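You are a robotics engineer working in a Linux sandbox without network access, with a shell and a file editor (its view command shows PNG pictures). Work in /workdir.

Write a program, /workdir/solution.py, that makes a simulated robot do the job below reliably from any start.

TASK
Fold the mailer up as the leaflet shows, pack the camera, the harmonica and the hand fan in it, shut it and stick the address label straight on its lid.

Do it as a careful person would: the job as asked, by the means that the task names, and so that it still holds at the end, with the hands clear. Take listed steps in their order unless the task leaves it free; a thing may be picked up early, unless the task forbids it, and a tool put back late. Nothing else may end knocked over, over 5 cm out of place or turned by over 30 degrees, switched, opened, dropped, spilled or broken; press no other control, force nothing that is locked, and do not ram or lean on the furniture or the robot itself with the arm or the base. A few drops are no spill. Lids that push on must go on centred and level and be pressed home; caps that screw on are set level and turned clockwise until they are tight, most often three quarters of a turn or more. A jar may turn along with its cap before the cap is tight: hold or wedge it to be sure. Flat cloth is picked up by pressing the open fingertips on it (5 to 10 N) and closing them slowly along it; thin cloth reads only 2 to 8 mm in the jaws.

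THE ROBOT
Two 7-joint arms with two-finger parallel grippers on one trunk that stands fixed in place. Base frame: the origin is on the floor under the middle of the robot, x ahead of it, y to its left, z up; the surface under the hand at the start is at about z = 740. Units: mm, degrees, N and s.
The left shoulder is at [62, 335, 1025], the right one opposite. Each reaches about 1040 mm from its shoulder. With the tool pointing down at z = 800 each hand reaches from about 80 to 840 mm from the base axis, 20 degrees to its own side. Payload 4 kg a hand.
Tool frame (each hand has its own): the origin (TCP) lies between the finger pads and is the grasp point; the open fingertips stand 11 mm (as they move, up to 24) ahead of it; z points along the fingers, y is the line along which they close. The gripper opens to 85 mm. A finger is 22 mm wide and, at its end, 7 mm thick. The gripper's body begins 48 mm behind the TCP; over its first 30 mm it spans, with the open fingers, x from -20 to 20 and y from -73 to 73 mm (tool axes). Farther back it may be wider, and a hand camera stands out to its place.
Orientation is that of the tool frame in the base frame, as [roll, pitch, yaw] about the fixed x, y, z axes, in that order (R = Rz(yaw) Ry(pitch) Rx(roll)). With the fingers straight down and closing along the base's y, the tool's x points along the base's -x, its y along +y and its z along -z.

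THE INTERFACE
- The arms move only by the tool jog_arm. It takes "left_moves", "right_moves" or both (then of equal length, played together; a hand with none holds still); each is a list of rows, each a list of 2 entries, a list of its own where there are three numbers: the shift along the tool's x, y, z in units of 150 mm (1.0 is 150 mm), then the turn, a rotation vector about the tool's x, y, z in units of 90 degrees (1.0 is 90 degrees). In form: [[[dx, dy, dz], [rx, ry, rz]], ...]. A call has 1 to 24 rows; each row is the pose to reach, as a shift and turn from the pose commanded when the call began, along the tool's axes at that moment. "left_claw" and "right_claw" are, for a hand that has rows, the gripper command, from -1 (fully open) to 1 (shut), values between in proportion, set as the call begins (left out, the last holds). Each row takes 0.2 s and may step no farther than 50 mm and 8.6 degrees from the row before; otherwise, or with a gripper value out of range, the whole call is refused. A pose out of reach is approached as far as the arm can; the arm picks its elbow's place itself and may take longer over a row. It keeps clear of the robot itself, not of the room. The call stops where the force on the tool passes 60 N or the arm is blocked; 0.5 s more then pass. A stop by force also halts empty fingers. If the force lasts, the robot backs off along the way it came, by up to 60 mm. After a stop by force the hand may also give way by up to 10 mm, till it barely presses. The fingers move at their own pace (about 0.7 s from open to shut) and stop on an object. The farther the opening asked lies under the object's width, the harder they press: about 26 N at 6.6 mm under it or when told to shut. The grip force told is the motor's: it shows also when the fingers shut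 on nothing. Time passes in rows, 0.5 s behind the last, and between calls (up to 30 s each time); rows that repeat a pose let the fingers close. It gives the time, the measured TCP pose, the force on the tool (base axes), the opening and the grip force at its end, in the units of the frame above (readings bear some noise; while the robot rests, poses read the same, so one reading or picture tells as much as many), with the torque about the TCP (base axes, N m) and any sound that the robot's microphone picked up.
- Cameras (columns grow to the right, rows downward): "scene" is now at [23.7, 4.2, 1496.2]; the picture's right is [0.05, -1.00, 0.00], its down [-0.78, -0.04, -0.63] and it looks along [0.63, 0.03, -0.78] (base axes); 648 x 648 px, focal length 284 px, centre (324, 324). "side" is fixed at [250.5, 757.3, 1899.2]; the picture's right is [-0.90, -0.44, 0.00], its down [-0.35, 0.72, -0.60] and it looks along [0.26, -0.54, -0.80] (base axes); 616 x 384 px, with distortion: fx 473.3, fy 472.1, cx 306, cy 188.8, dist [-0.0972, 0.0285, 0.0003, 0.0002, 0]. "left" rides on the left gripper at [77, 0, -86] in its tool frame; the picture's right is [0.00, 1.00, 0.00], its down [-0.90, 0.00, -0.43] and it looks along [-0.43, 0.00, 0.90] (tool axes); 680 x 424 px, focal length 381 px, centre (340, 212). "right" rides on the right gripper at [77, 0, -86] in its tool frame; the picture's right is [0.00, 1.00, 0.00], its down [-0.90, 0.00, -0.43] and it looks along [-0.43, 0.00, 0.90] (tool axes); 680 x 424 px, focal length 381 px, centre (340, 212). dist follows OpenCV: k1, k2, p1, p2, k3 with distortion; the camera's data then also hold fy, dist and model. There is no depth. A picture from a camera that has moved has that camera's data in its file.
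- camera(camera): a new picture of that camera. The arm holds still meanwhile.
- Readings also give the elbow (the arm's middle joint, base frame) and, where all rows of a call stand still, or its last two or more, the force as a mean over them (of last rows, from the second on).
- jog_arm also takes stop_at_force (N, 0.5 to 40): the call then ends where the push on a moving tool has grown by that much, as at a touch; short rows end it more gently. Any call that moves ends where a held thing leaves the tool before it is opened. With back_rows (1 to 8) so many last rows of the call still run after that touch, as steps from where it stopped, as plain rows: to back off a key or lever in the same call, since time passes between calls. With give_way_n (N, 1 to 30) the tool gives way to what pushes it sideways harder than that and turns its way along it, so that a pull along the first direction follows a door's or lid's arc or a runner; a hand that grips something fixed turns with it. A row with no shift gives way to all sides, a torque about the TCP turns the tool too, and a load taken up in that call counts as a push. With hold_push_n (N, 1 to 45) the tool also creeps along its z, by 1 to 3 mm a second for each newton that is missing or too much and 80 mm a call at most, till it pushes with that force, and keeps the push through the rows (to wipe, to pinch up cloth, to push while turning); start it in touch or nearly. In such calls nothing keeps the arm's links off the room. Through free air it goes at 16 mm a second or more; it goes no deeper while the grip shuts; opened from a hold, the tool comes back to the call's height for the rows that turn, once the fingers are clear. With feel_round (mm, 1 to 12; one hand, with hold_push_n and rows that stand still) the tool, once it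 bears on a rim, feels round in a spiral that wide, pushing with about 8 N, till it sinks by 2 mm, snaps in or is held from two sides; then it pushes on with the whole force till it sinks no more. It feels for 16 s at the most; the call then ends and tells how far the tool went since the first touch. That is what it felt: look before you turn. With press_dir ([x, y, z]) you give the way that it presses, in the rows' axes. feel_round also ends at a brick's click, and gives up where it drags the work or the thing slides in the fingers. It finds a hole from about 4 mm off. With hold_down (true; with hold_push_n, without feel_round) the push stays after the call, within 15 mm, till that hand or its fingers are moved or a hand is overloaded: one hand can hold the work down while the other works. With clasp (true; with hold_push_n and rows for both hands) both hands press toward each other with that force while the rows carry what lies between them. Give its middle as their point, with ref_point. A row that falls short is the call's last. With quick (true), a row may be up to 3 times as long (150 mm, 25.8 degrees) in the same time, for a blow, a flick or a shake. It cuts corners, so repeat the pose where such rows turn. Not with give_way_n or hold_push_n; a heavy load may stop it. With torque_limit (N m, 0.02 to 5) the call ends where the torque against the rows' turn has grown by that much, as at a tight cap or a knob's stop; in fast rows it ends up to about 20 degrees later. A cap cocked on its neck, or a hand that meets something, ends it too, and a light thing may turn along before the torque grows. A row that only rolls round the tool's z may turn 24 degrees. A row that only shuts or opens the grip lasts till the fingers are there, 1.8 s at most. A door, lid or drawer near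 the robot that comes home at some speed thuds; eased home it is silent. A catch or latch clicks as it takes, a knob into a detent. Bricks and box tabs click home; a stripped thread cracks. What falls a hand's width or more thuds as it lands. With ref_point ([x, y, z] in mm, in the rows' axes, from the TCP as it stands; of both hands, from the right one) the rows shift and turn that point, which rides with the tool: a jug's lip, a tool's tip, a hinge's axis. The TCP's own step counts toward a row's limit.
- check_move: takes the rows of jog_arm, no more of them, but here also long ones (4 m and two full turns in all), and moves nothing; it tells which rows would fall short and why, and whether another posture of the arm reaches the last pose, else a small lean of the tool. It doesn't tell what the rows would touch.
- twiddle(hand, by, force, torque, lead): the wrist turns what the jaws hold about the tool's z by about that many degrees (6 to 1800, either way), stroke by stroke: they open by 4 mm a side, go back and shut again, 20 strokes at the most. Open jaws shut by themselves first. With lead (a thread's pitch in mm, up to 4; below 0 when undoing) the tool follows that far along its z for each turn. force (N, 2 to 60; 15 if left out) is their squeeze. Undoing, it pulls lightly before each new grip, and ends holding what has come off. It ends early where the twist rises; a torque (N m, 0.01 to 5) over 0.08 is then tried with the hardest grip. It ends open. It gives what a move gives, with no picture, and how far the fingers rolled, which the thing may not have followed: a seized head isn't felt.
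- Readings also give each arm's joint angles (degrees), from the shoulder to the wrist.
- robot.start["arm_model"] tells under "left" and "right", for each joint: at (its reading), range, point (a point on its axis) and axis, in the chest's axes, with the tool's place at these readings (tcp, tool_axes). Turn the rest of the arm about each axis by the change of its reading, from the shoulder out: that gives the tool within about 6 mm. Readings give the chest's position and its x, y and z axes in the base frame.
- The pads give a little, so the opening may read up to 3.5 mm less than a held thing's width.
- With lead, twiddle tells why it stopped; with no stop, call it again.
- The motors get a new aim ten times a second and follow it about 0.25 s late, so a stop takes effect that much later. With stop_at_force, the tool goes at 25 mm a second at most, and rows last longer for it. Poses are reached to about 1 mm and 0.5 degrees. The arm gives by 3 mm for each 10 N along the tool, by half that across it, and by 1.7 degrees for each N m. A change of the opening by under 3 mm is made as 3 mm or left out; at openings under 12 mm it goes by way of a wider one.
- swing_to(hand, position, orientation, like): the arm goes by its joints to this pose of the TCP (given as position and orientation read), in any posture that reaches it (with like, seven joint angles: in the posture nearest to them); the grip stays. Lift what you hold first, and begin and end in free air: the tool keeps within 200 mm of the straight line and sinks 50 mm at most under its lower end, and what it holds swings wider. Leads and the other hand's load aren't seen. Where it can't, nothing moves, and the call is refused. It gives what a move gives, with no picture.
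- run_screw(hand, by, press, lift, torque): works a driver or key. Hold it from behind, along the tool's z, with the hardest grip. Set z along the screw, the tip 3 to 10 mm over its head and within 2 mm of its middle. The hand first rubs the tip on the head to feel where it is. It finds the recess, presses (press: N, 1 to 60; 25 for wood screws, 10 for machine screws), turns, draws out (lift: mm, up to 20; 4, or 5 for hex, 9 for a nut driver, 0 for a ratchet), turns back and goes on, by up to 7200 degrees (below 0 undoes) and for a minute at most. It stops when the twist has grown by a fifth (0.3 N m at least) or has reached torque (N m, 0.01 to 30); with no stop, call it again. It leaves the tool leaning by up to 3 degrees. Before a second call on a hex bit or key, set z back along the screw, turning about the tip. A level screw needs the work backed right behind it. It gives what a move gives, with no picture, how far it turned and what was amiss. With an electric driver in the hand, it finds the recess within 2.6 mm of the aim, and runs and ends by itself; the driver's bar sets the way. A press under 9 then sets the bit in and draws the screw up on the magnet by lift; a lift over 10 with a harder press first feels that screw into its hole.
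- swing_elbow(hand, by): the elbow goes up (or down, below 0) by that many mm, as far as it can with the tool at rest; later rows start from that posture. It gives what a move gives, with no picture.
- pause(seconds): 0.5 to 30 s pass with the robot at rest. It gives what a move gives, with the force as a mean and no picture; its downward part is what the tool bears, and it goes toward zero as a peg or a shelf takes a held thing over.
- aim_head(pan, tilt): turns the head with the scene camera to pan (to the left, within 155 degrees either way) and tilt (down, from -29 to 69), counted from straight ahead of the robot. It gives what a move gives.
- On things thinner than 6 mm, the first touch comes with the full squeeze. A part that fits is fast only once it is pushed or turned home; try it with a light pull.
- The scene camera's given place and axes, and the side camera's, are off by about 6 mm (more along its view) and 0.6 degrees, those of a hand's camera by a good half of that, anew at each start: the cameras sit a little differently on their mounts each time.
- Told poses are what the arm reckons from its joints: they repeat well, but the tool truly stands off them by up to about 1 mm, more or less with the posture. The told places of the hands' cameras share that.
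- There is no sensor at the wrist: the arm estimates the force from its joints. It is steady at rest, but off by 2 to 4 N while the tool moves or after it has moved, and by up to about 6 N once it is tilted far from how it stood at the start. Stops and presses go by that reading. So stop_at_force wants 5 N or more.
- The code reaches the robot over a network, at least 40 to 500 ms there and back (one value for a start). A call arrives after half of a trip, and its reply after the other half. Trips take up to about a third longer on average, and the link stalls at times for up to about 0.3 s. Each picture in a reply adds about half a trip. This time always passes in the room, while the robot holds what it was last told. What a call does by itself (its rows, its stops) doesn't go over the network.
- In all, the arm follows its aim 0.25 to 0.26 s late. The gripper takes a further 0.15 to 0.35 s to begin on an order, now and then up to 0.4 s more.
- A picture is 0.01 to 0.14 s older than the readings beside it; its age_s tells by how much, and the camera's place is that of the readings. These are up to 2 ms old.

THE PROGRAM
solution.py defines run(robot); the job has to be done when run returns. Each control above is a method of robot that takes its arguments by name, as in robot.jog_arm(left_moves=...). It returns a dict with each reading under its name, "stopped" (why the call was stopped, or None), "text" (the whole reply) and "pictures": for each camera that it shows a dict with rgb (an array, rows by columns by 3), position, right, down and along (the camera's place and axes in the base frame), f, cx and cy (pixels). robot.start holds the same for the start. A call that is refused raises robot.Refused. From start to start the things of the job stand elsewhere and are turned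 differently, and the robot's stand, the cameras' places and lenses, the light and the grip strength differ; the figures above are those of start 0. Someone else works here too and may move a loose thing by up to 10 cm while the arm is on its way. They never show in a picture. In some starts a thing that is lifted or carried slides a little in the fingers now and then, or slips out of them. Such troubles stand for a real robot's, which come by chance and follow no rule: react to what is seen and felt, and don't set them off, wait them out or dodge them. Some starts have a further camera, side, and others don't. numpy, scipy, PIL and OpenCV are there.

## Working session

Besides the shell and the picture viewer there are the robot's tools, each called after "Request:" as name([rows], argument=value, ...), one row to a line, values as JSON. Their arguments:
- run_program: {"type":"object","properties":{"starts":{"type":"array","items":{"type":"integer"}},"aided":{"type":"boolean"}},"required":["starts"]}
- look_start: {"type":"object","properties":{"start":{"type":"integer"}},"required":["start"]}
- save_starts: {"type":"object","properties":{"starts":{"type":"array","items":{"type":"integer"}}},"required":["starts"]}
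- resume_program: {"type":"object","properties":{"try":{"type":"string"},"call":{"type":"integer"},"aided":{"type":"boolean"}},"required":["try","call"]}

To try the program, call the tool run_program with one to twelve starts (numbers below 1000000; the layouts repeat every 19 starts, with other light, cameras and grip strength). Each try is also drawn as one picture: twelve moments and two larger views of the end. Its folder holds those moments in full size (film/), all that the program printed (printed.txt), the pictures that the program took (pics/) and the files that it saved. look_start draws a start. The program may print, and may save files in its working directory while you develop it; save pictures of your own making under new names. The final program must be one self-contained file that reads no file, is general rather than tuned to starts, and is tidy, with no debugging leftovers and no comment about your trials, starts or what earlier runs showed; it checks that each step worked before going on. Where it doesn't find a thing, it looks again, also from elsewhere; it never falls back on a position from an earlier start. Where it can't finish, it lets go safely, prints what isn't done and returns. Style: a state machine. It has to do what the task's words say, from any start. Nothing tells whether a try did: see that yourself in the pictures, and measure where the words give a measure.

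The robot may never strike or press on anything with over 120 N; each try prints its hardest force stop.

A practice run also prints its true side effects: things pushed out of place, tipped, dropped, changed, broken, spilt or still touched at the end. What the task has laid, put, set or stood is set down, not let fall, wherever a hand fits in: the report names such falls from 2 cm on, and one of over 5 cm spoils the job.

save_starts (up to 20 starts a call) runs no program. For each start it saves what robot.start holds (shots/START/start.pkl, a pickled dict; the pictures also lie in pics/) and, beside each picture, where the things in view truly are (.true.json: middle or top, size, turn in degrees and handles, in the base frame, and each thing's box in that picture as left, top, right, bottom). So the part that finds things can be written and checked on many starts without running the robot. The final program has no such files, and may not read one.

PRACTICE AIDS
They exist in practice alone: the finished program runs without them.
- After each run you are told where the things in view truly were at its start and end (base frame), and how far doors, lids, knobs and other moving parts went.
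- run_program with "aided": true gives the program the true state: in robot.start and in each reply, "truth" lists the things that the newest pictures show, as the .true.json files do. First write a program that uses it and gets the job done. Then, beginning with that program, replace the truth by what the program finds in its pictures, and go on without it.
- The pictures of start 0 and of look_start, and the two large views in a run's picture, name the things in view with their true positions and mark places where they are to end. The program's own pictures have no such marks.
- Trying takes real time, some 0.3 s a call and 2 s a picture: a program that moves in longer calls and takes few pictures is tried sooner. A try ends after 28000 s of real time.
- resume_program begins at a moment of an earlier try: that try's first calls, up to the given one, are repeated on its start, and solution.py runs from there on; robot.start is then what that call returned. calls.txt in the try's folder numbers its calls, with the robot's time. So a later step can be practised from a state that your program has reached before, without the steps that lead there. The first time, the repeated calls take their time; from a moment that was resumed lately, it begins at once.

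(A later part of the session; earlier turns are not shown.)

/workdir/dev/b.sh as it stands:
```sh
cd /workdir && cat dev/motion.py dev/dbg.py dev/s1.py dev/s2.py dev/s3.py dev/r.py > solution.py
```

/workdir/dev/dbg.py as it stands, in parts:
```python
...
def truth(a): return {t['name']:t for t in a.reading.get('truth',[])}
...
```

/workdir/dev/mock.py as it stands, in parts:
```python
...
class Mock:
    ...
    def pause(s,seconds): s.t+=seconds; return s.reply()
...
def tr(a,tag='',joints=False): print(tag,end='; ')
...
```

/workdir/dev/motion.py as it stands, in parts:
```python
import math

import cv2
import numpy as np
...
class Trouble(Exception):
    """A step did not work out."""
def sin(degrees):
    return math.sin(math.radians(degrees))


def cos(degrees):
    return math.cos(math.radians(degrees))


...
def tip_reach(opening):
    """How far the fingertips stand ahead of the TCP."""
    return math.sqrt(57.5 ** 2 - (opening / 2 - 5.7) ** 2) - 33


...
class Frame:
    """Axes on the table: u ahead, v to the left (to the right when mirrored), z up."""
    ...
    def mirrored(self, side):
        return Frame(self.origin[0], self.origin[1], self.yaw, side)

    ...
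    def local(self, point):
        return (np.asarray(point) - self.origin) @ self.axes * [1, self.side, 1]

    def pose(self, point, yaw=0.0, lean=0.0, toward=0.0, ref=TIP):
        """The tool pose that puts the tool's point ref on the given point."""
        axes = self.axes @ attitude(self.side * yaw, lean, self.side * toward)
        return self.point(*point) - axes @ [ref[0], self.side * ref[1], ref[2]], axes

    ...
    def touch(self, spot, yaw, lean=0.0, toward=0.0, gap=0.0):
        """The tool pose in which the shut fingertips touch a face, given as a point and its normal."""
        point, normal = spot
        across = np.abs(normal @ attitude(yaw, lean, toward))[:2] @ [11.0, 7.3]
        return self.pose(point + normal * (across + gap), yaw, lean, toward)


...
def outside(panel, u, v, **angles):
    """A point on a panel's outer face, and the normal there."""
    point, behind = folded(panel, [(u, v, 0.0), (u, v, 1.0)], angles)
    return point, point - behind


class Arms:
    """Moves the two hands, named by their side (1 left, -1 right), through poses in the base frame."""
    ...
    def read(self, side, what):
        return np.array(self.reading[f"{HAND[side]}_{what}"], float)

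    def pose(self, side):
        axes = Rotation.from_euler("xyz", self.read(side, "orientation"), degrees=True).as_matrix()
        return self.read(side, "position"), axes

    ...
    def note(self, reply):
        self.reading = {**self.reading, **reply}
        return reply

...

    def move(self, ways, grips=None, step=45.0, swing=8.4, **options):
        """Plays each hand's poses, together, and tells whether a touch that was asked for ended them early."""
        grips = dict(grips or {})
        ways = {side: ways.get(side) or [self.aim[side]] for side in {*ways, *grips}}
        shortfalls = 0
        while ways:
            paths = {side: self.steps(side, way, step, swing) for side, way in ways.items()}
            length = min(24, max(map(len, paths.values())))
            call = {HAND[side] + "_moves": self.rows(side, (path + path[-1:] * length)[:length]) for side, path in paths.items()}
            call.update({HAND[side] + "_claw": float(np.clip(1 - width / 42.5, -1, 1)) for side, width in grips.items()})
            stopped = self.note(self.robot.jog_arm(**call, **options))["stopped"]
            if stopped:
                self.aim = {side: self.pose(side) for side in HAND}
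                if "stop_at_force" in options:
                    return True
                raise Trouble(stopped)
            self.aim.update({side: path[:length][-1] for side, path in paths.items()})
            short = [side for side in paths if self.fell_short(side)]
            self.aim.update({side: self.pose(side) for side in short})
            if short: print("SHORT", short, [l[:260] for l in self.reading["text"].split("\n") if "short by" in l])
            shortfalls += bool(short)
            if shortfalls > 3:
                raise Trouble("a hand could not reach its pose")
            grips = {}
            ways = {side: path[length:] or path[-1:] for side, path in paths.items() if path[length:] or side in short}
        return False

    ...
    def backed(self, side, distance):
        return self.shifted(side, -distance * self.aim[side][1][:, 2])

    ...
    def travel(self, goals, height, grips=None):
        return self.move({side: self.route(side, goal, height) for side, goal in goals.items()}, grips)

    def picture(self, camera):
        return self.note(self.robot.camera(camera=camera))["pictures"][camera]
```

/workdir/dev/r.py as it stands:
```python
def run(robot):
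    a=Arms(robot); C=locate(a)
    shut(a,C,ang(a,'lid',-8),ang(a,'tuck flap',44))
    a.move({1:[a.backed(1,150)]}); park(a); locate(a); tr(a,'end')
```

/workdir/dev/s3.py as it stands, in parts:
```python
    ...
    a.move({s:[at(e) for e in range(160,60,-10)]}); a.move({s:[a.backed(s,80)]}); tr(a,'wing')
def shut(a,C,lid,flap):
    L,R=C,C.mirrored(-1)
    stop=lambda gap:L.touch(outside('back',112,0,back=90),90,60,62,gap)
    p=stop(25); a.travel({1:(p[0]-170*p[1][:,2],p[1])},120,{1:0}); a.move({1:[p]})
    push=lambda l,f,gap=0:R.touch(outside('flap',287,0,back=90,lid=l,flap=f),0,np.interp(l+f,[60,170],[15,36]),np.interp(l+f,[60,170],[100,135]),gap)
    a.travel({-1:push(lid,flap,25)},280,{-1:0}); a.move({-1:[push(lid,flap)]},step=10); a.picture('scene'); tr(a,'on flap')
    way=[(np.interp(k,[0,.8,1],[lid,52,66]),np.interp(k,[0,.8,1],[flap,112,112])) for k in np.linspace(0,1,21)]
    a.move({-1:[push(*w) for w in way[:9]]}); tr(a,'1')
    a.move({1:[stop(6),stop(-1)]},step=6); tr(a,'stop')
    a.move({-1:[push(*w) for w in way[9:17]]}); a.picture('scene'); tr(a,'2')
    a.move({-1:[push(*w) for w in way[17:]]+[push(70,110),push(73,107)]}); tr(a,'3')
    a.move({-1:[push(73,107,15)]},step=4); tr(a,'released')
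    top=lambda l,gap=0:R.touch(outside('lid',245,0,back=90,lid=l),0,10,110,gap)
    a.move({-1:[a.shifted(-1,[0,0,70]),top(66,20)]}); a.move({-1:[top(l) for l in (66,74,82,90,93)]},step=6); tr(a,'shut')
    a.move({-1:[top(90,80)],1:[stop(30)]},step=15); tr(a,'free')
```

Request:
resume_program(try="043_start18", call=267, aided=true)

```text
start 18: the program ran to its end; ended at 543 s after 18 calls; force stops 0; side effects: none; picture: runs/044_start18/film.png
truly, at the start (base frame, mm): mailer middle [478.0, 45.0, 741.0], turned -92.0 degrees; camera middle [452.0, -350.0, 750.0], turned 123.0 degrees; mailer inside top [482.0, 45.0, 743.0], turned -92.0 degrees; harmonica middle [566.0, -276.0, 749.0], turned -61.0 degrees; hand fan middle [787.0, -295.0, 748.0], turned 117.0 degrees; address label middle [469.0, 398.0, 815.0], turned -85.0 degrees; mailer left wall top middle [485.0, 220.0, 741.0], turned to 0.0 degrees (shut 90.0, open 0.0); mailer left outer wall middle [484.0, 183.0, 741.0], turned to 0.0 degrees (shut 90.0, open 0.0); mailer left inner wall middle [487.0, 258.0, 741.0], turned to 0.0 degrees (shut 90.0, open 0.0); mailer right inner wall middle [470.0, -168.0, 741.0], turned to 0.0 degrees (shut 90.0, open 0.0); mailer left back ear middle [580.0, 170.0, 741.0], turned to 0.0 degrees (shut 90.0, open 0.0); mailer right wall top middle [471.0, -131.0, 741.0], turned to 0.0 degrees (shut 90.0, open 0.0); mailer left front ear middle [386.0, 177.0, 741.0], turned to -0.0 degrees (shut 90.0, open 0.0); label feeder middle [507.0, 401.0, 777.0], turned -85.0 degrees; mailer right outer wall middle [473.0, -93.0, 741.0], turned to 0.0 degrees (shut 90.0, open 0.0); mailer back wall middle [577.0, 41.0, 741.0], turned to -0.0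 degrees (shut 90.0, open 0.0)
truly, at the end (base frame, mm): mailer middle [480.0, 45.0, 741.0], turned -86.0 degrees; camera middle [476.0, 70.0, 753.0], turned -175.0 degrees; mailer inside top [483.0, 45.0, 743.0], turned -86.0 degrees; harmonica middle [481.0, 11.0, 752.0], turned 5.0 degrees; address label middle [469.0, 398.0, 815.0], turned -86.0 degrees; label feeder middle [506.0, 401.0, 777.0], turned -86.0 degrees; mailer left lid wing middle [469.0, 134.0, 829.0], turned to 95.0 degrees (shut 90.0, open 0.0); mailer left wall top middle [472.0, 145.0, 811.0], turned to 85.9 degrees (shut 90.0, open 0.0); mailer left outer wall middle [471.0, 148.0, 776.0], turned to 89.6 degrees (shut 90.0, open 0.0); mailer left front ear middle [437.0, 142.0, 775.0], turned to 89.6 degrees (shut 90.0, open 0.0); mailer left inner wall middle [472.0, 141.0, 777.0], turned to 93.5 degrees (shut 90.0, open 0.0); mailer tuck flap middle [413.0, 40.0, 889.0], turned to 33.6 degrees (shut 90.0, open 0.0); mailer lid middle [493.0, 46.0, 849.0], turned to 51.0 degrees (shut 90.0, open 0.0); mailer right wall top middle [487.0, -55.0, 811.0], turned to 90.1 degrees (shut 90.0, open 0.0); mailer right inner wall middle [487.0, -51.0, 776.0], turned to 89.3 degrees (shut 90.0, open 0.0); mailer front wall middle [416.0, 40.0, 776.0], turned to 90.4 degrees (shut 90.0, open 0.0)
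truly, parts that move: mailer left wall top turns from 90 (shut) to 0 (open) degrees: 0 at the start, 0 to 87 on the way, 85.9 at the end; mailer left outer wall turns from 90 (shut) to 0 (open) degrees: 0 at the start, 0 to 90.4 on the way, 89.6 at the end; mailer left inner wall turns from 90 (shut) to 0 (open) degrees: 0 at the start, 0 to 100.8 on the way, 93.5 at the end; mailer right inner wall turns from 90 (shut) to 0 (open) degrees: 0 at the start, 0 to 99.6 on the way, 89.3 at the end; mailer left back ear turns from 90 (shut) to 0 (open) degrees: 0 at the start, 0 to 0 on the way, 0 at the end; mailer right wall top turns from 90 (shut) to 0 (open) degrees: 0 at the start, 0 to 91.3 on the way, 90.1 at the end; mailer left front ear turns from 90 (shut) to 0 (open) degrees: -0 at the start, -0 to 90 on the way, 89.6 at the end; mailer right outer wall turns from 90 (shut) to 0 (open) degrees: 0 at the start, 0 to 90.4 on the way, 89.6 at the end
on flap t518 Lin=93 Lout=90 Ltop=86 Lwing=95 M[480,46,741]y3t0 Rin=89 Rtop=90 Rwing=95 bwall=91 lid=-8 tuck=44 FL[-2,2,-1] FR[1,1,1]
1 t521 Lin=93 Lout=90 Ltop=86 Lwing=95 M[480,46,741]y3t0 Rin=89 Rtop=90 Rwing=95 bwall=91 lid=26 tuck=65 FL[-2,2,-1] FR[-1,-1,4]
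stop t523 Lin=93 Lout=90 Ltop=86 Lwing=95 M[480,46,741]y3t0 Rin=89 Rtop=90 Rwing=95 bwall=91 lid=25 tuck=66 FL[2,-1,-2] FR[-1,-1,4]
2 t526 Lfear=90 Lin=94 Lout=90 Ltop=86 Lwing=95 M[481,46,741]y3t0 Rfear=90 Rin=89 Rtop=90 bwall=90 fwall=90 lid=61 tuck=72 FL[5,0,-1] FR[-8,-2,5]
3 t528 Lfear=90 Lin=94 Lout=90 Ltop=86 Lwing=95 M[482,46,741]y4t0 Rfear=90 Rin=89 Rtop=90 bwall=90 fwall=90 lid=83 tuck=62 FL[4,0,-1] FR[-6,-2,2] right OFF 7mm 1deg
released t529 Lfear=90 Lin=94 Lout=90 Ltop=86 Lwing=95 M[480,45,741]y4t0 Rfear=90 Rin=89 Rtop=90 bwall=91 fwall=90 lid=81 tuck=48 FL[0,1,0] FR[0,-2,1]
shut t536 Lfear=90 Lin=94 Lout=90 Ltop=86 Lwing=95 M[479,45,741]y4t0 Rfear=90 Rin=89 Rtop=90 bwall=91 fwall=90 lid=88 tuck=26 FL[-1,0,-2] FR[-2,-4,17]
free t538 Lin=94 Lout=90 Ltop=86 Lwing=95 M[480,45,741]y4t0 Rfear=90 Rin=89 Rout=90 Rtop=90 bwall=91 fwall=90 lid=51 tuck=34 FL[-4,1,0] FR[0,-1,0]
end t543 Lfear=90 Lin=94 Lout=90 Ltop=86 Lwing=95 M[480,45,741]y4t0 Rfear=90 Rout=90 Rtop=90 lid=51 tuck=34 FL[-2,1,-1] FR[0,0,0]
```

```bash
cd /workdir; ls runs/044_start18/pics runs/044_start18/film; python3 - <<'P'
import json,numpy as np
exec(open('dev/motion.py').read())
C=Frame(480,46,3)
n=267
for l in open('runs/044_start18/log.jsonl'):
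    r=json.loads(l); n+=1
    if 't' in r:
        R=Rotation.from_euler('xyz',r['right_orientation'],degrees=True).as_matrix(); tip=np.array(r['right_position'])+24.2*R[:,2]
        print(n,C.local(tip).round(),(R[:,2]@C.axes).round(2),[(t['name'][7:11],C.local(t['centre']).round().tolist(),t['now']) for t in r.get('truth',[]) if t['name'] in('mailer lid','mailer tuck flap')])
P
```

```text
runs/044_start18/film:
00_333s.png
01_352s.png
02_372s.png
03_392s.png
04_413s.png
05_436s.png
06_486s.png
07_508s.png
08_518s.png
09_526s.png
10_543s.png
11_543s.png

runs/044_start18/pics:
315_scene.json
315_scene.png
320_scene.json
320_scene.png
324_scene.json
324_scene.png
332_scene.json
332_scene.png
269 [ -64. -443.  260.] [ 0. -0. -1.] [('lid', [71.0, -1.0, 132.0], -8.1), ('tuck', [60.0, -0.0, 219.0], 43.9)]
270 [ -64. -443.  260.] [ 0. -0. -1.] [('lid', [71.0, -1.0, 132.0], -8.1), ('tuck', [60.0, -0.0, 219.0], 43.9)]
271 [ 93.  -0. 238.] [ 0.04  0.25 -0.97] [('tuck', [60.0, -0.0, 219.0], 43.9), ('lid', [71.0, -1.0, 132.0], -8.1)]
272 [ 73.  -1. 223.] [ 0.04  0.25 -0.97] [('tuck', [60.0, -0.0, 219.0], 43.9), ('lid', [71.0, -1.0, 132.0], -8.1)]
274 [-14.  -1. 185.] [ 0.14  0.36 -0.92] [('tuck', [-24.0, 0.0, 181.0], 64.9), ('lid', [35.0, 0.0, 126.0], 25.5)]
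275 [-14.  -1. 185.] [ 0.14  0.35 -0.92] [('tuck', [-24.0, 0.0, 181.0], 65.5), ('lid', [35.0, 0.0, 126.0], 25.3)]
276 [-61.   0. 122.] [ 0.38  0.42 -0.82] [('tuck', [-65.0, -1.0, 110.0], 72.6), ('lid', [11.0, 0.0, 101.0], 61.3)]
278 [-74.  -1.  76.] [ 0.4   0.42 -0.81] [('tuck', [-76.0, -2.0, 61.0], 61.6), ('lid', [4.0, -0.0, 78.0], 82.9)]
279 [-83.  -1.  77.] [ 0.41  0.42 -0.81] [('tuck', [-84.0, -4.0, 69.0], 47.7), ('lid', [1.0, -1.0, 79.0], 80.6)]
280 [-28.  -1. 141.] [ 0.05  0.16 -0.99] [('tuck', [-72.0, -3.0, 134.0], 44.0), ('lid', [10.0, -1.0, 105.0], 55.4)]
281 [-49.  -0.  75.] [ 0.05  0.16 -0.99] [('tuck', [-90.0, -3.0, 60.0], 26.2), ('lid', [-0.0, -1.0, 72.0], 87.5)]
282 [-49.  -2. 153.] [ 0.05  0.16 -0.99] [('tuck', [-67.0, -2.0, 149.0], 33.6), ('lid', [13.0, -1.0, 109.0], 51.0)]
283 [-49.  -1. 153.] [ 0.06  0.16 -0.99] [('tuck', [-67.0, -2.0, 149.0], 33.6), ('lid', [13.0, -1.0, 109.0], 51.0)]
284 [ -64. -445.  260.] [-0. -0. -1.] [('tuck', [-67.0, -2.0, 149.0], 33.6), ('lid', [13.0, -1.0, 109.0], 51.0)]
```

```bash
cd /workdir; python3 - <<'P'
s=open('dev/s3.py').read()
s=s[:s.index('def shut(')]+'''def shut(a,C,lid,flap):
    L,R=C,C.mirrored(-1)
    top=lambda l,gap=0,u=200:L.touch(outside('lid',u,0,back=90,lid=l),0,np.interp(l,[45,90],[35,20]),np.interp(l,[45,90],[60,80]),gap)
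    push=lambda l,f,r,gap=0:R.touch(outside('flap',257.3+r,0,back=90,lid=l,flap=f),0,np.interp(l+f,[60,170],[15,40]),np.interp(l+f,[60,170],[100,135]),gap)
    a.travel({-1:push(lid,flap,38,25),1:L.pose((60,200,200),0,35,60)},280,{-1:0,1:0}); a.move({-1:[push(lid,flap,38)]},step=10)
    a.move({-1:[push(lid+(42-lid)*k,flap+(75-flap)*k,38) for k in np.linspace(0,1,11)]}); a.picture('scene'); tr(a,'1')
    a.move({1:[top(42,30)]}); a.move({1:[top(42),top(48)]},step=8); tr(a,'L on')
    a.move({-1:[push(44,f,38+(75-f)/3,(75-f)/3) for f in (70,60,50,42)]}); tr(a,'R off')
    a.move({-1:[push(48,f,47) for f in range(40,116,5)]}); a.picture('scene'); tr(a,'flap in')
    way=[(52,114),(56,113),(60,111),(64,109)]
    a.move({-1:[push(l,f,47) for l,f in way],1:[top(l) for l,f in way]}); tr(a,'both')
    a.move({1:[top(l) for l in (66,68,70,72,74)]}); tr(a,'74')
    a.move({-1:[a.backed(-1,60)]},step=15); tr(a,'R off')
    a.move({1:[top(l) for l in (78,82,86,90,93)]},step=3); tr(a,'shut')
    a.move({1:[top(90,15)]},step=3); tr(a,'free')
    a.move({1:[top(90,15,245)]}); a.move({1:[top(90,0,245),top(90,-5,245)]},step=3); tr(a,'pressed')
    a.move({1:[top(90,60,245)]},step=10); a.note(a.robot.pause(seconds=3)); tr(a,'free')
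'''
open('dev/s3.py','w').write(s)
P
sh dev/b.sh; python3 dev/mock.py 480,46,3
```

```text
1; L on; R off;    !! {'right wrist straight': 7}
flap in; both; 74; R off; shut; free; pressed; free;    !! {'right wrist straight': 8}
end; t 34.1
```

Request:
resume_program(try="043_start18", call=267, aided=true)

```text
start 18: the program ran to its end; ended at 552 s after 22 calls; force stops 0; side effects: none; picture: runs/045_start18/film.png
truly, at the start (base frame, mm): mailer middle [478.0, 45.0, 741.0], turned -92.0 degrees; camera middle [452.0, -350.0, 750.0], turned 123.0 degrees; mailer inside top [482.0, 45.0, 743.0], turned -92.0 degrees; harmonica middle [566.0, -276.0, 749.0], turned -61.0 degrees; hand fan middle [787.0, -295.0, 748.0], turned 117.0 degrees; address label middle [469.0, 398.0, 815.0], turned -85.0 degrees; mailer left wall top middle [485.0, 220.0, 741.0], turned to 0.0 degrees (shut 90.0, open 0.0); mailer left outer wall middle [484.0, 183.0, 741.0], turned to 0.0 degrees (shut 90.0, open 0.0); mailer left inner wall middle [487.0, 258.0, 741.0], turned to 0.0 degrees (shut 90.0, open 0.0); mailer right inner wall middle [470.0, -168.0, 741.0], turned to 0.0 degrees (shut 90.0, open 0.0); mailer left back ear middle [580.0, 170.0, 741.0], turned to 0.0 degrees (shut 90.0, open 0.0); mailer right wall top middle [471.0, -131.0, 741.0], turned to 0.0 degrees (shut 90.0, open 0.0); mailer left front ear middle [386.0, 177.0, 741.0], turned to -0.0 degrees (shut 90.0, open 0.0); label feeder middle [507.0, 401.0, 777.0], turned -85.0 degrees; mailer right outer wall middle [473.0, -93.0, 741.0], turned to 0.0 degrees (shut 90.0, open 0.0); mailer back wall middle [577.0, 41.0, 741.0], turned to -0.0 degrees (shut 90.0, open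 0.0)
truly, at the end (base frame, mm): mailer middle [510.0, 50.0, 741.0], turned -83.0 degrees; camera middle [503.0, 76.0, 753.0], turned -173.0 degrees; mailer inside top [514.0, 50.0, 743.0], turned -83.0 degrees; harmonica middle [510.0, 17.0, 752.0], turned 7.0 degrees; hand fan middle [498.0, 48.0, 771.0], turned 98.0 degrees; address label middle [469.0, 398.0, 815.0], turned -86.0 degrees; label feeder middle [506.0, 401.0, 777.0], turned -86.0 degrees; mailer left lid wing middle [496.0, 138.0, 827.0], turned to 94.9 degrees (shut 90.0, open 0.0); mailer left wall top middle [499.0, 149.0, 811.0], turned to 86.0 degrees (shut 90.0, open 0.0); mailer left outer wall middle [498.0, 152.0, 776.0], turned to 89.6 degrees (shut 90.0, open 0.0); mailer tuck flap middle [442.0, 42.0, 883.0], turned to 38.6 degrees (shut 90.0, open 0.0); mailer lid middle [523.0, 51.0, 848.0], turned to 52.4 degrees (shut 90.0, open 0.0); mailer right lid wing middle [517.0, -40.0, 827.0], turned to 95.2 degrees (shut 90.0, open 0.0); mailer right wall top middle [522.0, -50.0, 811.0], turned to 90.2 degrees (shut 90.0, open 0.0); mailer front wall middle [447.0, 42.0, 776.0], turned to 90.2 degrees (shut 90.0, open 0.0); mailer right inner wall middle [522.0, -46.0, 776.0], turned to 89.2 degrees (shut 90.0, open 0.0)
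truly, parts that move: mailer left wall top turns from 90 (shut) to 0 (open) degrees: 0 at the start, 0 to 86 on the way, 86 at the end; mailer left outer wall turns from 90 (shut) to 0 (open) degrees: 0 at the start, 0 to 89.6 on the way, 89.6 at the end; mailer left inner wall turns from 90 (shut) to 0 (open) degrees: 0 at the start, 0 to 93.4 on the way, 93.4 at the end; mailer right inner wall turns from 90 (shut) to 0 (open) degrees: 0 at the start, 0 to 89.2 on the way, 89.2 at the end; mailer left back ear turns from 90 (shut) to 0 (open) degrees: 0 at the start, 0 to 0 on the way, 0 at the end; mailer right wall top turns from 90 (shut) to 0 (open) degrees: 0 at the start, 0 to 90.2 on the way, 90.2 at the end; mailer left front ear turns from 90 (shut) to 0 (open) degrees: -0 at the start, -0 to -0 on the way, -0 at the end; mailer right outer wall turns from 90 (shut) to 0 (open) degrees: 0 at the start, 0 to 89.6 on the way, 89.6 at the end
1 t516 Ltop=86 Lwing=95 M[481,46,741]y2t0 Rfear=90 Rin=89 Rout=90 Rtop=90 Rwing=95 fwall=90 lid=42 tuck=66 FL[-3,-1,0] FR[-1,1,4]
L on t521 Lin=93 Lout=90 Ltop=86 Lwing=95 M[481,46,741]y2t0 Rtop=90 Rwing=95 bwall=91 fwall=90 lid=44 tuck=62 FL[1,-1,1] FR[-3,-1,4]
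R off t522 Lin=93 Lout=90 Ltop=86 Lwing=95 M[480,46,741]y2t0 Rtop=90 Rwing=95 bwall=91 fwall=90 lid=44 tuck=44 FL[0,-1,1] FR[0,0,2]
flap in t526 Lin=93 Lout=90 Ltop=86 Lwing=95 M[507,50,741]y6t0 Rtop=90 Rwing=95 bwall=91 fwall=90 lid=56 tuck=72 FL[-1,-1,-1] FR[-4,-3,1]
both t529 Lin=93 Lout=90 Ltop=86 Lwing=95 M[509,50,741]y7t0 Rtop=90 Rwing=95 bwall=91 fwall=90 lid=70 tuck=62 FL[-1,1,0] FR[-2,-2,2]
74 t530 Lin=93 Lout=90 Ltop=86 Lwing=95 M[509,50,741]y7t0 Rtop=90 Rwing=95 bwall=91 fwall=90 lid=76 tuck=46 FL[0,-1,0] FR[-1,-2,0]
R off t532 Lin=93 Lout=90 Ltop=86 Lwing=95 M[509,50,741]y7t0 Rtop=90 Rwing=95 bwall=91 fwall=90 lid=76 tuck=44 FL[0,-1,1] FR[1,-2,-1]
shut t534 Lin=93 Lout=90 Ltop=86 Lwing=95 M[509,50,741]y7t0 Rtop=90 Rwing=95 bwall=91 fwall=90 lid=87 tuck=38 FL[-2,2,8] FR[1,-2,-1]
free t536 Lin=93 Lout=90 Ltop=86 Lwing=95 M[509,50,741]y7t0 Rtop=90 Rwing=95 bwall=91 fwall=90 lid=79 tuck=38 FL[-1,1,-1] FR[1,-2,-1]
pressed t539 Lin=93 Lout=90 Ltop=86 Lwing=95 M[510,50,741]y7t0 Rfear=90 Rtop=90 Rwing=95 fwall=90 lid=87 tuck=38 FL[-1,1,6] FR[0,-1,-1]
free t545 Lin=93 Lout=90 Ltop=86 Lwing=95 M[510,50,741]y7t0 Rfear=90 Rtop=90 Rwing=95 fwall=90 lid=58 tuck=39 FL[-1,1,0] FR[0,-1,-1]
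end t552 Lin=93 Lout=90 Ltop=86 Lwing=95 M[510,50,741]y7t0 Rfear=90 Rtop=90 Rwing=95 lid=52 tuck=39 FL[0,1,0] FR[-1,1,1] r[22,14,41,97,170,-72,-3]
```

```bash
cd /workdir; python3 - <<'P'
s=open('dev/s3.py').read()
s=s[:s.index('def shut(')]+'''def shut(a,C,lid,flap):
    L,R=C,C.mirrored(-1); W=68; ref=(0,W/2,tip_reach(W))
    stop=lambda gap:L.touch(outside('back',112,0,back=90),90,60,62,gap)
    def span(l,f,r=47,gap=0):
        spot,n=outside('flap',257.3+r,0,back=90,lid=l,flap=f); spot=spot+gap*n
        q,m=outside('lid',200,0,back=90,lid=l)
        lean=next((x for x in range(0,40) if (spot+W*np.array([cos(x),0,sin(x)])-q)@m>0),0) if l>35 else 0
        return R.pose(spot,90,lean,180,ref)
    p=stop(25); a.travel({1:(p[0]-170*p[1][:,2],p[1])},120,{1:0}); a.move({1:[p]})
    a.travel({-1:span(lid,flap,40,25)},280,{-1:W}); a.move({-1:[span(lid,flap,40)]},step=10)
    a.move({-1:[span(lid+(25-lid)*k,flap+(62-flap)*k,40+5*k) for k in np.linspace(0,1,9)]}); tr(a,'1')
    a.move({1:[stop(6),stop(-1)]},step=6); tr(a,'stop')
    a.move({-1:[span(25+20*k,62+33*k) for k in np.linspace(0,1,9)]}); a.picture('scene'); tr(a,'45,95')
    a.move({-1:[span(45+7*k,95+20*k) for k in np.linspace(0,1,6)]}); tr(a,'52,115')
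    a.move({-1:[span(*k) for k in ((56,114),(60,112),(64,110))]}); tr(a,'64,110')
    a.move({-1:[span(*k) for k in ((68,107,39),(72,104,31),(76,101,23))]}); a.picture('scene'); tr(a,'76')
    top=lambda z,u=-75:R.pose((u,0,z),90,0,180,ref)
    a.move({-1:[top(88,-70),top(80),top(70)]},step=3); tr(a,'shut')
    a.move({-1:[top(90)],1:[stop(25)]},step=4); a.note(a.robot.pause(seconds=3)); tr(a,'free')
    a.move({-1:[top(180)]})
'''
open('dev/s3.py','w').write(s)
P
sh dev/b.sh; python3 dev/mock.py 480,46,3
```

```text
   !! {'right far': 724}
1; stop; 45,95; 52,115; 64,110; 76; shut; free; end; t 32.7
```

Request:
resume_program(try="043_start18", call=267, aided=true)

```text
start 18: the program crashed; ended at 532 s after 14 calls; force stops 0; side effects: return box lid is still touched; picture: runs/046_start18/film.png
truly, at the start (base frame, mm): mailer middle [478.0, 45.0, 741.0], turned -92.0 degrees; camera middle [452.0, -350.0, 750.0], turned 123.0 degrees; mailer inside top [482.0, 45.0, 743.0], turned -92.0 degrees; harmonica middle [566.0, -276.0, 749.0], turned -61.0 degrees; hand fan middle [787.0, -295.0, 748.0], turned 117.0 degrees; address label middle [469.0, 398.0, 815.0], turned -85.0 degrees; mailer left wall top middle [485.0, 220.0, 741.0], turned to 0.0 degrees (shut 90.0, open 0.0); mailer left outer wall middle [484.0, 183.0, 741.0], turned to 0.0 degrees (shut 90.0, open 0.0); mailer left inner wall middle [487.0, 258.0, 741.0], turned to 0.0 degrees (shut 90.0, open 0.0); mailer right inner wall middle [470.0, -168.0, 741.0], turned to 0.0 degrees (shut 90.0, open 0.0); mailer left back ear middle [580.0, 170.0, 741.0], turned to 0.0 degrees (shut 90.0, open 0.0); mailer right wall top middle [471.0, -131.0, 741.0], turned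 to 0.0 degrees (shut 90.0, open 0.0); mailer left front ear middle [386.0, 177.0, 741.0], turned to -0.0 degrees (shut 90.0, open 0.0); label feeder middle [507.0, 401.0, 777.0], turned -85.0 degrees; mailer right outer wall middle [473.0, -93.0, 741.0], turned to 0.0 degrees (shut 90.0, open 0.0); mailer back wall middle [577.0, 41.0, 741.0], turned to -0.0 degrees (shut 90.0, open 0.0)
truly, at the end (base frame, mm): mailer middle [479.0, 46.0, 741.0], turned -87.0 degrees; camera middle [476.0, 72.0, 753.0], turned -176.0 degrees; harmonica middle [479.0, 12.0, 752.0], turned 3.0 degrees; hand fan middle [468.0, 44.0, 771.0], turned 94.0 degrees; address label middle [469.0, 398.0, 815.0], turned -86.0 degrees; mailer lid middle [482.0, 46.0, 829.0], turned to 71.8 degrees (shut 90.0, open 0.0); mailer back wall middle [542.0, 49.0, 776.0], turned to 91.1 degrees (shut 90.0, open 0.0); mailer tuck flap middle [420.0, 43.0, 816.0], turned to 102.3 degrees (shut 90.0, open 0.0); mailer front wall middle [414.0, 43.0, 776.0], turned to 89.1 degrees (shut 90.0, open 0.0); mailer right lid wing middle [478.0, -44.0, 804.0], turned to 95.3 degrees (shut 90.0, open 0.0); mailer left lid wing middle [469.0, 135.0, 804.0], turned to 95.0 degrees (shut 90.0, open 0.0); mailer right wall top middle [483.0, -54.0, 811.0], turned to 90.2 degrees (shut 90.0, open 0.0); mailer left wall top middle [474.0, 146.0, 811.0], turned to 86.0 degrees (shut 90.0, open 0.0); mailer right inner wall middle [483.0, -51.0, 776.0], turned to 89.2 degrees (shut 90.0, open 0.0); mailer left outer wall middle [474.0, 149.0, 776.0], turned to 89.6 degrees (shut 90.0, open 0.0); label feeder middle [506.0, 401.0, 777.0], turned -86.0 degrees
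truly, parts that move: mailer left wall top turns from 90 (shut) to 0 (open) degrees: 0 at the start, 0 to 86 on the way, 86 at the end; mailer left outer wall turns from 90 (shut) to 0 (open) degrees: 0 at the start, 0 to 89.6 on the way, 89.6 at the end; mailer left inner wall turns from 90 (shut) to 0 (open) degrees: 0 at the start, 0 to 93.4 on the way, 93.4 at the end; mailer right inner wall turns from 90 (shut) to 0 (open) degrees: 0 at the start, 0 to 89.2 on the way, 89.2 at the end; mailer left back ear turns from 90 (shut) to 0 (open) degrees: 0 at the start, 0 to 0 on the way, 0 at the end; mailer right wall top turns from 90 (shut) to 0 (open) degrees: 0 at the start, 0 to 90.2 on the way, 90.2 at the end; mailer left front ear turns from 90 (shut) to 0 (open) degrees: -0 at the start, -0 to -0 on the way, -0 at the end; mailer right outer wall turns from 90 (shut) to 0 (open) degrees: 0 at the start, 0 to 89.6 on the way, 89.6 at the end
1 t521 Lin=93 Lout=90 Ltop=86 Lwing=95 M[481,46,741]y3t0 Rin=89 Rtop=90 Rwing=95 bwall=91 lid=26 tuck=58 FL[-2,0,-1] FR[0,1,3]
stop t523 Lin=93 Lout=90 Ltop=86 Lwing=95 M[480,46,742]y3t0 Rin=89 Rtop=90 Rwing=95 bwall=91 lid=25 tuck=59 FL[1,-2,-1] FR[0,1,3]
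45,95 t525 Lin=93 Lout=90 Ltop=86 Lwing=95 M[480,46,741]y3t0 Rtop=90 Rwing=95 bwall=91 fwall=90 lid=46 tuck=92 FL[0,-2,0] FR[-4,-1,4]
52,115 t528 Lin=93 Lout=90 Ltop=86 Lwing=95 M[480,46,741]y3t0 Rtop=90 Rwing=95 bwall=91 fwall=90 lid=52 tuck=113 FL[0,-2,0] FR[-4,0,4]
64,110 t529 Lin=93 Ltop=86 Lwing=95 M[480,46,741]y3t0 Rin=89 Rtop=90 Rwing=95 bwall=91 fwall=90 lid=62 tuck=109 FL[0,-2,0] FR[0,0,2]
76 t530 Lin=93 Ltop=86 Lwing=95 M[480,46,741]y3t0 Rin=89 Rtop=90 Rwing=95 bwall=91 fwall=89 lid=70 tuck=103 FL[0,-1,0] FR[-2,0,6]
Traceback (most recent call last):
  File "solution.py", line 471, in run
    shut(a,C,ang(a,'lid',-8),ang(a,'tuck flap',44))
    ~~~~^^^^^^^^^^^^^^^^^^^^^^^^^^^^^^^^^^^^^^^^^^^
  File "solution.py", line 466, in shut
    a.move({-1:[top(88,-70),top(80),top(70)]},step=3); tr(a,'shut')
    ~~~~~~^^^^^^^^^^^^^^^^^^^^^^^^^^^^^^^^^^^^^^^^^^^
  File "solution.py", line 171, in move
    raise Trouble(stopped)
<run_path>.Trouble: stopped in row 3 (right hand): the held thing left the tool; the commanded pose is now the measured one
```

```bash
cd /workdir; python3 - <<'P'
s=open('dev/motion.py').read()
s=s.replace('''                if "stop_at_force" in options:
                    return True
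                raise Trouble(stopped)
''','''                if "left the tool" in stopped and not carrying:
                    row = int(re.search(r"row (\\d+)", stopped + " row 1").group(1))
                    grips, ways = {}, {side: path[row - 1:] or path[-1:] for side, path in paths.items()}
                    continue
                if "stop_at_force" in options:
                    return True
                raise Trouble(stopped)
''').replace("swing=8.4, **options","swing=8.4, carrying=False, **options").replace("import math\n","import math\nimport re\n")
open('dev/motion.py','w').write(s)
P
sh dev/b.sh
```

```text
(no output)
```

Request:
resume_program(try="043_start18", call=267, aided=true)

```text
start 18: the program ran to its end; ended at 547 s after 21 calls; force stops 0; side effects: none; picture: runs/047_start18/film.png
truly, at the start (base frame, mm): mailer middle [478.0, 45.0, 741.0], turned -92.0 degrees; camera middle [452.0, -350.0, 750.0], turned 123.0 degrees; mailer inside top [482.0, 45.0, 743.0], turned -92.0 degrees; harmonica middle [566.0, -276.0, 749.0], turned -61.0 degrees; hand fan middle [787.0, -295.0, 748.0], turned 117.0 degrees; address label middle [469.0, 398.0, 815.0], turned -85.0 degrees; mailer left wall top middle [485.0, 220.0, 741.0], turned to 0.0 degrees (shut 90.0, open 0.0); mailer left outer wall middle [484.0, 183.0, 741.0], turned to 0.0 degrees (shut 90.0, open 0.0); mailer left inner wall middle [487.0, 258.0, 741.0], turned to 0.0 degrees (shut 90.0, open 0.0); mailer right inner wall middle [470.0, -168.0, 741.0], turned to 0.0 degrees (shut 90.0, open 0.0); mailer left back ear middle [580.0, 170.0, 741.0], turned to 0.0 degrees (shut 90.0, open 0.0); mailer right wall top middle [471.0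, -131.0, 741.0], turned to 0.0 degrees (shut 90.0, open 0.0); mailer left front ear middle [386.0, 177.0, 741.0], turned to -0.0 degrees (shut 90.0, open 0.0); label feeder middle [507.0, 401.0, 777.0], turned -85.0 degrees; mailer right outer wall middle [473.0, -93.0, 741.0], turned to 0.0 degrees (shut 90.0, open 0.0); mailer back wall middle [577.0, 41.0, 741.0], turned to -0.0 degrees (shut 90.0, open 0.0)
truly, at the end (base frame, mm): mailer middle [473.0, 45.0, 741.0], turned -88.0 degrees; camera middle [471.0, 71.0, 753.0], turned -177.0 degrees; harmonica middle [473.0, 12.0, 752.0], turned 2.0 degrees; hand fan middle [463.0, 44.0, 771.0], turned 93.0 degrees; address label middle [469.0, 398.0, 815.0], turned -86.0 degrees; label feeder middle [506.0, 401.0, 777.0], turned -86.0 degrees; mailer left wall top middle [470.0, 146.0, 811.0], turned to 86.0 degrees (shut 90.0, open 0.0); mailer left outer wall middle [469.0, 149.0, 776.0], turned to 89.6 degrees (shut 90.0, open 0.0); mailer left lid wing middle [470.0, 135.0, 784.0], turned to 95.0 degrees (shut 90.0, open 0.0); mailer left inner wall middle [470.0, 142.0, 777.0], turned to 93.4 degrees (shut 90.0, open 0.0); mailer right wall top middle [477.0, -55.0, 811.0], turned to 90.2 degrees (shut 90.0, open 0.0); mailer lid middle [473.0, 46.0, 810.0], turned to 89.3 degrees (shut 90.0, open 0.0); mailer right inner wall middle [476.0, -51.0, 776.0], turned to 89.2 degrees (shut 90.0, open 0.0); mailer right lid wing middle [476.0, -44.0, 784.0], turned to 95.3 degrees (shut 90.0, open 0.0); mailer tuck flap middle [412.0, 43.0, 779.0], turned to 90.4 degrees (shut 90.0, open 0.0); mailer front wall middle [409.0, 43.0, 776.0], turned to 89.2 degrees (shut 90.0, open 0.0)
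truly, parts that move: mailer left wall top turns from 90 (shut) to 0 (open) degrees: 0 at the start, 0 to 86 on the way, 86 at the end; mailer left outer wall turns from 90 (shut) to 0 (open) degrees: 0 at the start, 0 to 89.6 on the way, 89.6 at the end; mailer left inner wall turns from 90 (shut) to 0 (open) degrees: 0 at the start, 0 to 93.4 on the way, 93.4 at the end; mailer right inner wall turns from 90 (shut) to 0 (open) degrees: 0 at the start, 0 to 89.2 on the way, 89.2 at the end; mailer left back ear turns from 90 (shut) to 0 (open) degrees: 0 at the start, 0 to 0 on the way, 0 at the end; mailer right wall top turns from 90 (shut) to 0 (open) degrees: 0 at the start, 0 to 90.2 on the way, 90.2 at the end; mailer left front ear turns from 90 (shut) to 0 (open) degrees: -0 at the start, -0 to -0 on the way, -0 at the end; mailer right outer wall turns from 90 (shut) to 0 (open) degrees: 0 at the start, 0 to 89.6 on the way, 89.6 at the end
1 t521 Lin=93 Lout=90 Ltop=86 Lwing=95 M[480,46,741]y3t0 Rin=89 Rtop=90 Rwing=95 bwall=91 lid=27 tuck=56 FL[-2,0,-1] FR[0,1,3]
stop t523 Lin=93 Lout=90 Ltop=86 Lwing=95 M[479,46,741]y2t0 Rin=89 Rtop=90 Rwing=95 bwall=91 lid=26 tuck=57 FL[-1,-2,-1] FR[0,0,3]
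45,95 t525 Lin=93 Lout=90 Ltop=86 Lwing=95 M[479,46,741]y2t0 Rtop=90 Rwing=95 bwall=91 fwall=90 lid=47 tuck=90 FL[-1,-1,-1] FR[-4,-1,4]
52,115 t528 Lin=93 Lout=90 Ltop=86 Lwing=95 M[480,46,741]y3t0 Rtop=90 Rwing=95 bwall=91 fwall=90 lid=53 tuck=113 FL[0,-2,-1] FR[-5,0,4]
64,110 t529 Lin=93 Ltop=86 Lwing=95 M[480,46,741]y3t0 Rin=89 Rtop=90 Rwing=95 bwall=91 fwall=90 lid=64 tuck=108 FL[1,-2,0] FR[-1,1,2]
76 t530 Lin=93 Ltop=86 Lwing=95 M[480,46,741]y3t0 Rin=89 Rtop=90 Rwing=95 bwall=91 fwall=89 lid=70 tuck=103 FL[1,-2,-1] FR[-1,3,7]
shut t534 Ltop=86 Lwing=95 M[473,45,741]y2t0 Rfear=90 Rin=89 Rtop=90 Rwing=95 bwall=91 fwall=89 lid=89 tuck=90 FL[-2,-1,0] FR[-1,0,5]
free t540 Ltop=86 Lwing=95 M[473,45,741]y2t0 Rfear=90 Rin=89 Rtop=90 Rwing=95 bwall=91 fwall=89 lid=89 tuck=90 FL[-2,0,-1] FR[0,1,1]
end t546 Lin=93 Lout=90 Ltop=86 Lwing=95 M[473,45,741]y2t0 Rfear=90 Rin=89 Rout=90 Rtop=90 lid=89 FL[0,1,-1] FR[-1,2,0]
```

```bash
cd /workdir; tail -2 runs/047_start18/calls.txt; cat dev/lib0.py | grep -n -A14 "def look_pose"; cat dev/mont.py; cat > dev/r.py <<'P'
def run(robot):
    a=Arms(robot); D=Frame(469,398,4)
    a.travel({1:D.pose((-70,0,130),0,0,180)},200,{1:60}); a.picture('left')
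    a.travel({1:D.pose((-60,110,75),0,65,110)},150); a.picture('left')
    a.travel({1:D.pose((-60,110,75),180,80,110)},150); a.picture('left')
    print(truth(a).get('address label'),truth(a).get('label feeder'))
P
sh dev/b.sh; python3 dev/mock.py 480,46,3
```

```text
287 546.4 s jog_arm
288 546.6 s camera
59:def look_pose(target,along,right,dist):
60-    a=unit(along); r=np.array(right,float); r=unit(r-a*(r@a))
61-    Rc=np.column_stack([r,np.cross(a,r),a])
62-    Tc=np.column_stack([[0,1,0],np.cross(CAM_A,[0,1,0]),CAM_A])
63-    R=Rc@Tc.T
64-    return np.array(target)-a*dist-R@CAM_P, R
65-def tiplen(w): return 11+math.sqrt(57.5**2-(w/2-5.7)**2)-44
66-KEEP=None
67-SH={'mailer ':'','left ':'L','right ':'R','front ':'f','back ':'b','inner wall':'in','outer wall':'out','wall top':'top','lid wing':'wing','tuck flap':'tuck'}
68-def tr(b,tag=''):
69-    o=[]
70-    for t in b.last.get('truth',[]):
71-        n=t['name']
72-        if n=='mailer': o.append(f"M{t['centre']} y{t['yaw']} t{t['tilt']}")
73-        elif 'now' in t:
import sys
from PIL import Image, ImageDraw
def mont(files,out,cols=2,scale=1.0,flip=False):
    ims=[Image.open(f).convert('RGB') for f in files]
    if flip: ims=[m.rotate(180) for m in ims]
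    w=int(max(m.width for m in ims)*scale); h=int(max(m.height for m in ims)*scale)
    W=Image.new('RGB',(w*cols,h*((len(ims)+cols-1)//cols)))
    for i,(m,f) in enumerate(zip(ims,files)):
        m=m.resize((int(m.width*scale),int(m.height*scale)),Image.LANCZOS); ImageDraw.Draw(m).text((3,3),f.split('/')[-1],fill=(255,255,0))
        W.paste(m,((i%cols)*w,(i//cols)*h))
    W.save(out)
if __name__=='__main__':
    mont(sys.argv[5:],sys.argv[1],int(sys.argv[2]),float(sys.argv[3]),sys.argv[4]=='1')
None None
t 11.6
```

Request:
resume_program(try="047_start18", call=287, aided=true)

```text
start 18: the program ran to its end; ended at 560 s after 7 calls; force stops 0; side effects: none; picture: runs/048_start18/film.png
truly, at the start (base frame, mm): mailer middle [478.0, 45.0, 741.0], turned -92.0 degrees; camera middle [452.0, -350.0, 750.0], turned 123.0 degrees; mailer inside top [482.0, 45.0, 743.0], turned -92.0 degrees; harmonica middle [566.0, -276.0, 749.0], turned -61.0 degrees; hand fan middle [787.0, -295.0, 748.0], turned 117.0 degrees; address label middle [469.0, 398.0, 815.0], turned -85.0 degrees; mailer left wall top middle [485.0, 220.0, 741.0], turned to 0.0 degrees (shut 90.0, open 0.0); mailer left outer wall middle [484.0, 183.0, 741.0], turned to 0.0 degrees (shut 90.0, open 0.0); mailer left inner wall middle [487.0, 258.0, 741.0], turned to 0.0 degrees (shut 90.0, open 0.0); mailer right inner wall middle [470.0, -168.0, 741.0], turned to 0.0 degrees (shut 90.0, open 0.0); mailer left back ear middle [580.0, 170.0, 741.0], turned to 0.0 degrees (shut 90.0, open 0.0); mailer right wall top middle [471.0, -131.0, 741.0], turned to 0.0 degrees (shut 90.0, open 0.0); mailer left front ear middle [386.0, 177.0, 741.0], turned to -0.0 degrees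 (shut 90.0, open 0.0); label feeder middle [507.0, 401.0, 777.0], turned -85.0 degrees; mailer right outer wall middle [473.0, -93.0, 741.0], turned to 0.0 degrees (shut 90.0, open 0.0); mailer back wall middle [577.0, 41.0, 741.0], turned to -0.0 degrees (shut 90.0, open 0.0)
truly, at the end (base frame, mm): mailer middle [473.0, 45.0, 741.0], turned -88.0 degrees; camera middle [471.0, 71.0, 753.0], turned -177.0 degrees; harmonica middle [473.0, 12.0, 752.0], turned 2.0 degrees; hand fan middle [463.0, 44.0, 771.0], turned 93.0 degrees; address label middle [469.0, 398.0, 815.0], turned -86.0 degrees; label feeder middle [506.0, 401.0, 777.0], turned -86.0 degrees; mailer left outer wall middle [469.0, 149.0, 776.0], turned to 89.6 degrees (shut 90.0, open 0.0); mailer left wall top middle [470.0, 146.0, 811.0], turned to 86.0 degrees (shut 90.0, open 0.0); mailer left inner wall middle [470.0, 142.0, 777.0], turned to 93.4 degrees (shut 90.0, open 0.0); mailer left lid wing middle [470.0, 135.0, 784.0], turned to 95.0 degrees (shut 90.0, open 0.0); mailer right wall top middle [477.0, -55.0, 811.0], turned to 90.2 degrees (shut 90.0, open 0.0); mailer right inner wall middle [476.0, -51.0, 776.0], turned to 89.2 degrees (shut 90.0, open 0.0); mailer right lid wing middle [476.0, -44.0, 784.0], turned to 95.3 degrees (shut 90.0, open 0.0)
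truly, parts that move: mailer left wall top turns from 90 (shut) to 0 (open) degrees: 0 at the start, 0 to 86 on the way, 86 at the end; mailer left outer wall turns from 90 (shut) to 0 (open) degrees: 0 at the start, 0 to 89.6 on the way, 89.6 at the end; mailer left inner wall turns from 90 (shut) to 0 (open) degrees: 0 at the start, 0 to 93.4 on the way, 93.4 at the end; mailer right inner wall turns from 90 (shut) to 0 (open) degrees: 0 at the start, 0 to 89.2 on the way, 89.2 at the end; mailer left back ear turns from 90 (shut) to 0 (open) degrees: 0 at the start, 0 to 0 on the way, 0 at the end; mailer right wall top turns from 90 (shut) to 0 (open) degrees: 0 at the start, 0 to 90.2 on the way, 90.2 at the end; mailer left front ear turns from 90 (shut) to 0 (open) degrees: -0 at the start, -0 to -0 on the way, -0 at the end; mailer right outer wall turns from 90 (shut) to 0 (open) degrees: 0 at the start, 0 to 89.6 on the way, 89.6 at the end
{'name': 'address label', 'centre': [469.0, 398.0, 815.0], 'size': [100.0, 90.0, 0.0], 'yaw': -86.0, 'tilt': 0, 'foot_top_z': [814.0, 816.0]} {'name': 'label feeder', 'centre': [506.0, 401.0, 777.0], 'size': [120.0, 118.0, 75.0], 'yaw': -86.0, 'tilt': 0, 'foot_top_z': [740.0, 815.0]}
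```

```bash
cd /workdir; python3 dev/mont.py v/m.png 2 1.0 0 $(ls runs/048_start18/pics/*left.png | tail -3)
```

```text
(no output)
```

View /workdir/v/m.png

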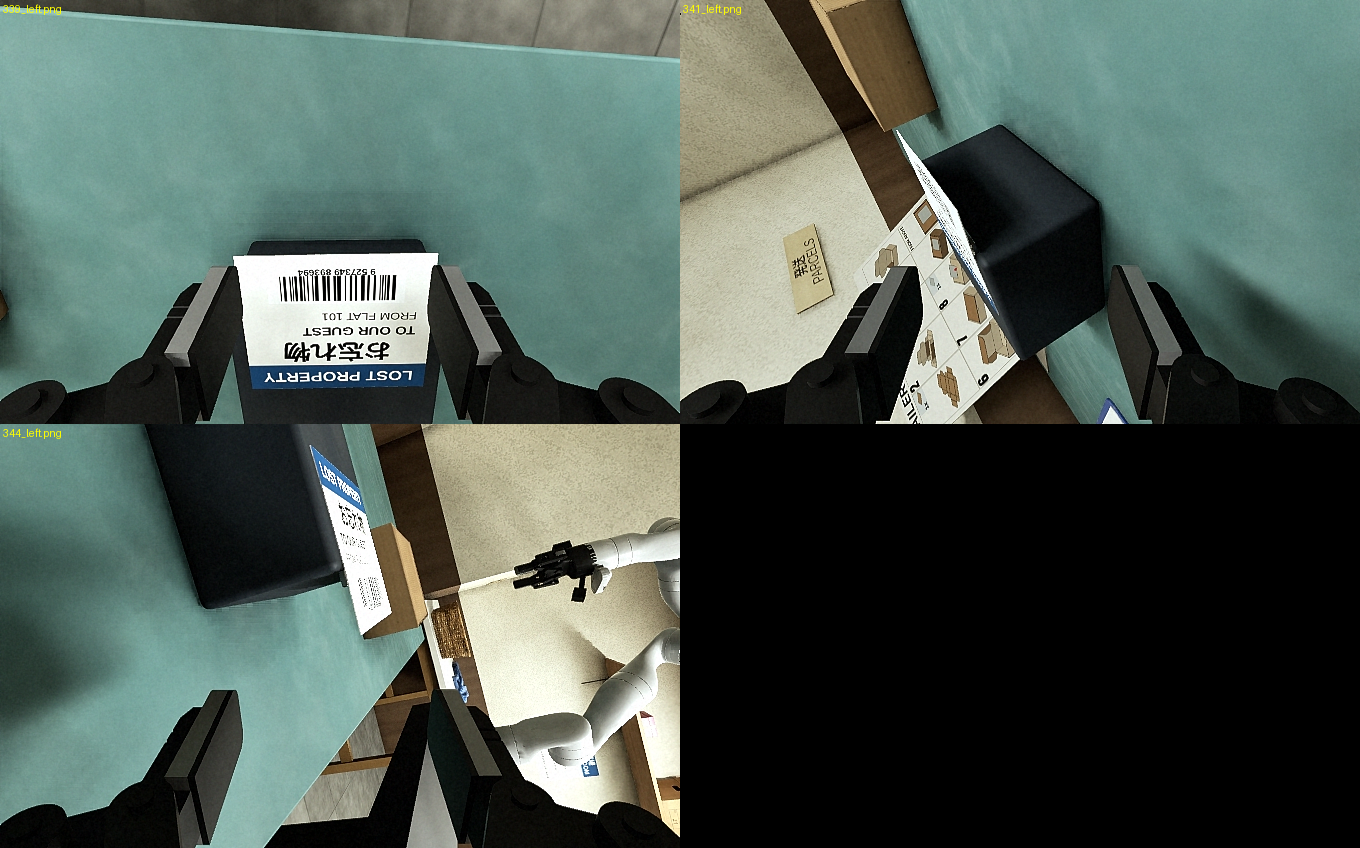

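```bash
cd /workdir; python3 - <<'P'
from PIL import Image
import numpy as np
d='runs/048_start18/pics/'
ims=[Image.open(d+'339_left.png').crop((215,225,455,424)),Image.open(d+'341_left.png').crop((190,115,430,365)),Image.open(d+'344_left.png').crop((250,10,450,230))]
W=Image.new('RGB',(1700,640)); x=0
for m in ims:
    m=m.convert('RGB').resize((int(m.width*2.5),int(m.height*2.5)),Image.LANCZOS); m=Image.fromarray((255*(np.array(m)/255.)**.55).astype(np.uint8)); W.paste(m,(x,0)); x+=m.width
W.save('v/m.png')
P
```

```text
(no output)
```

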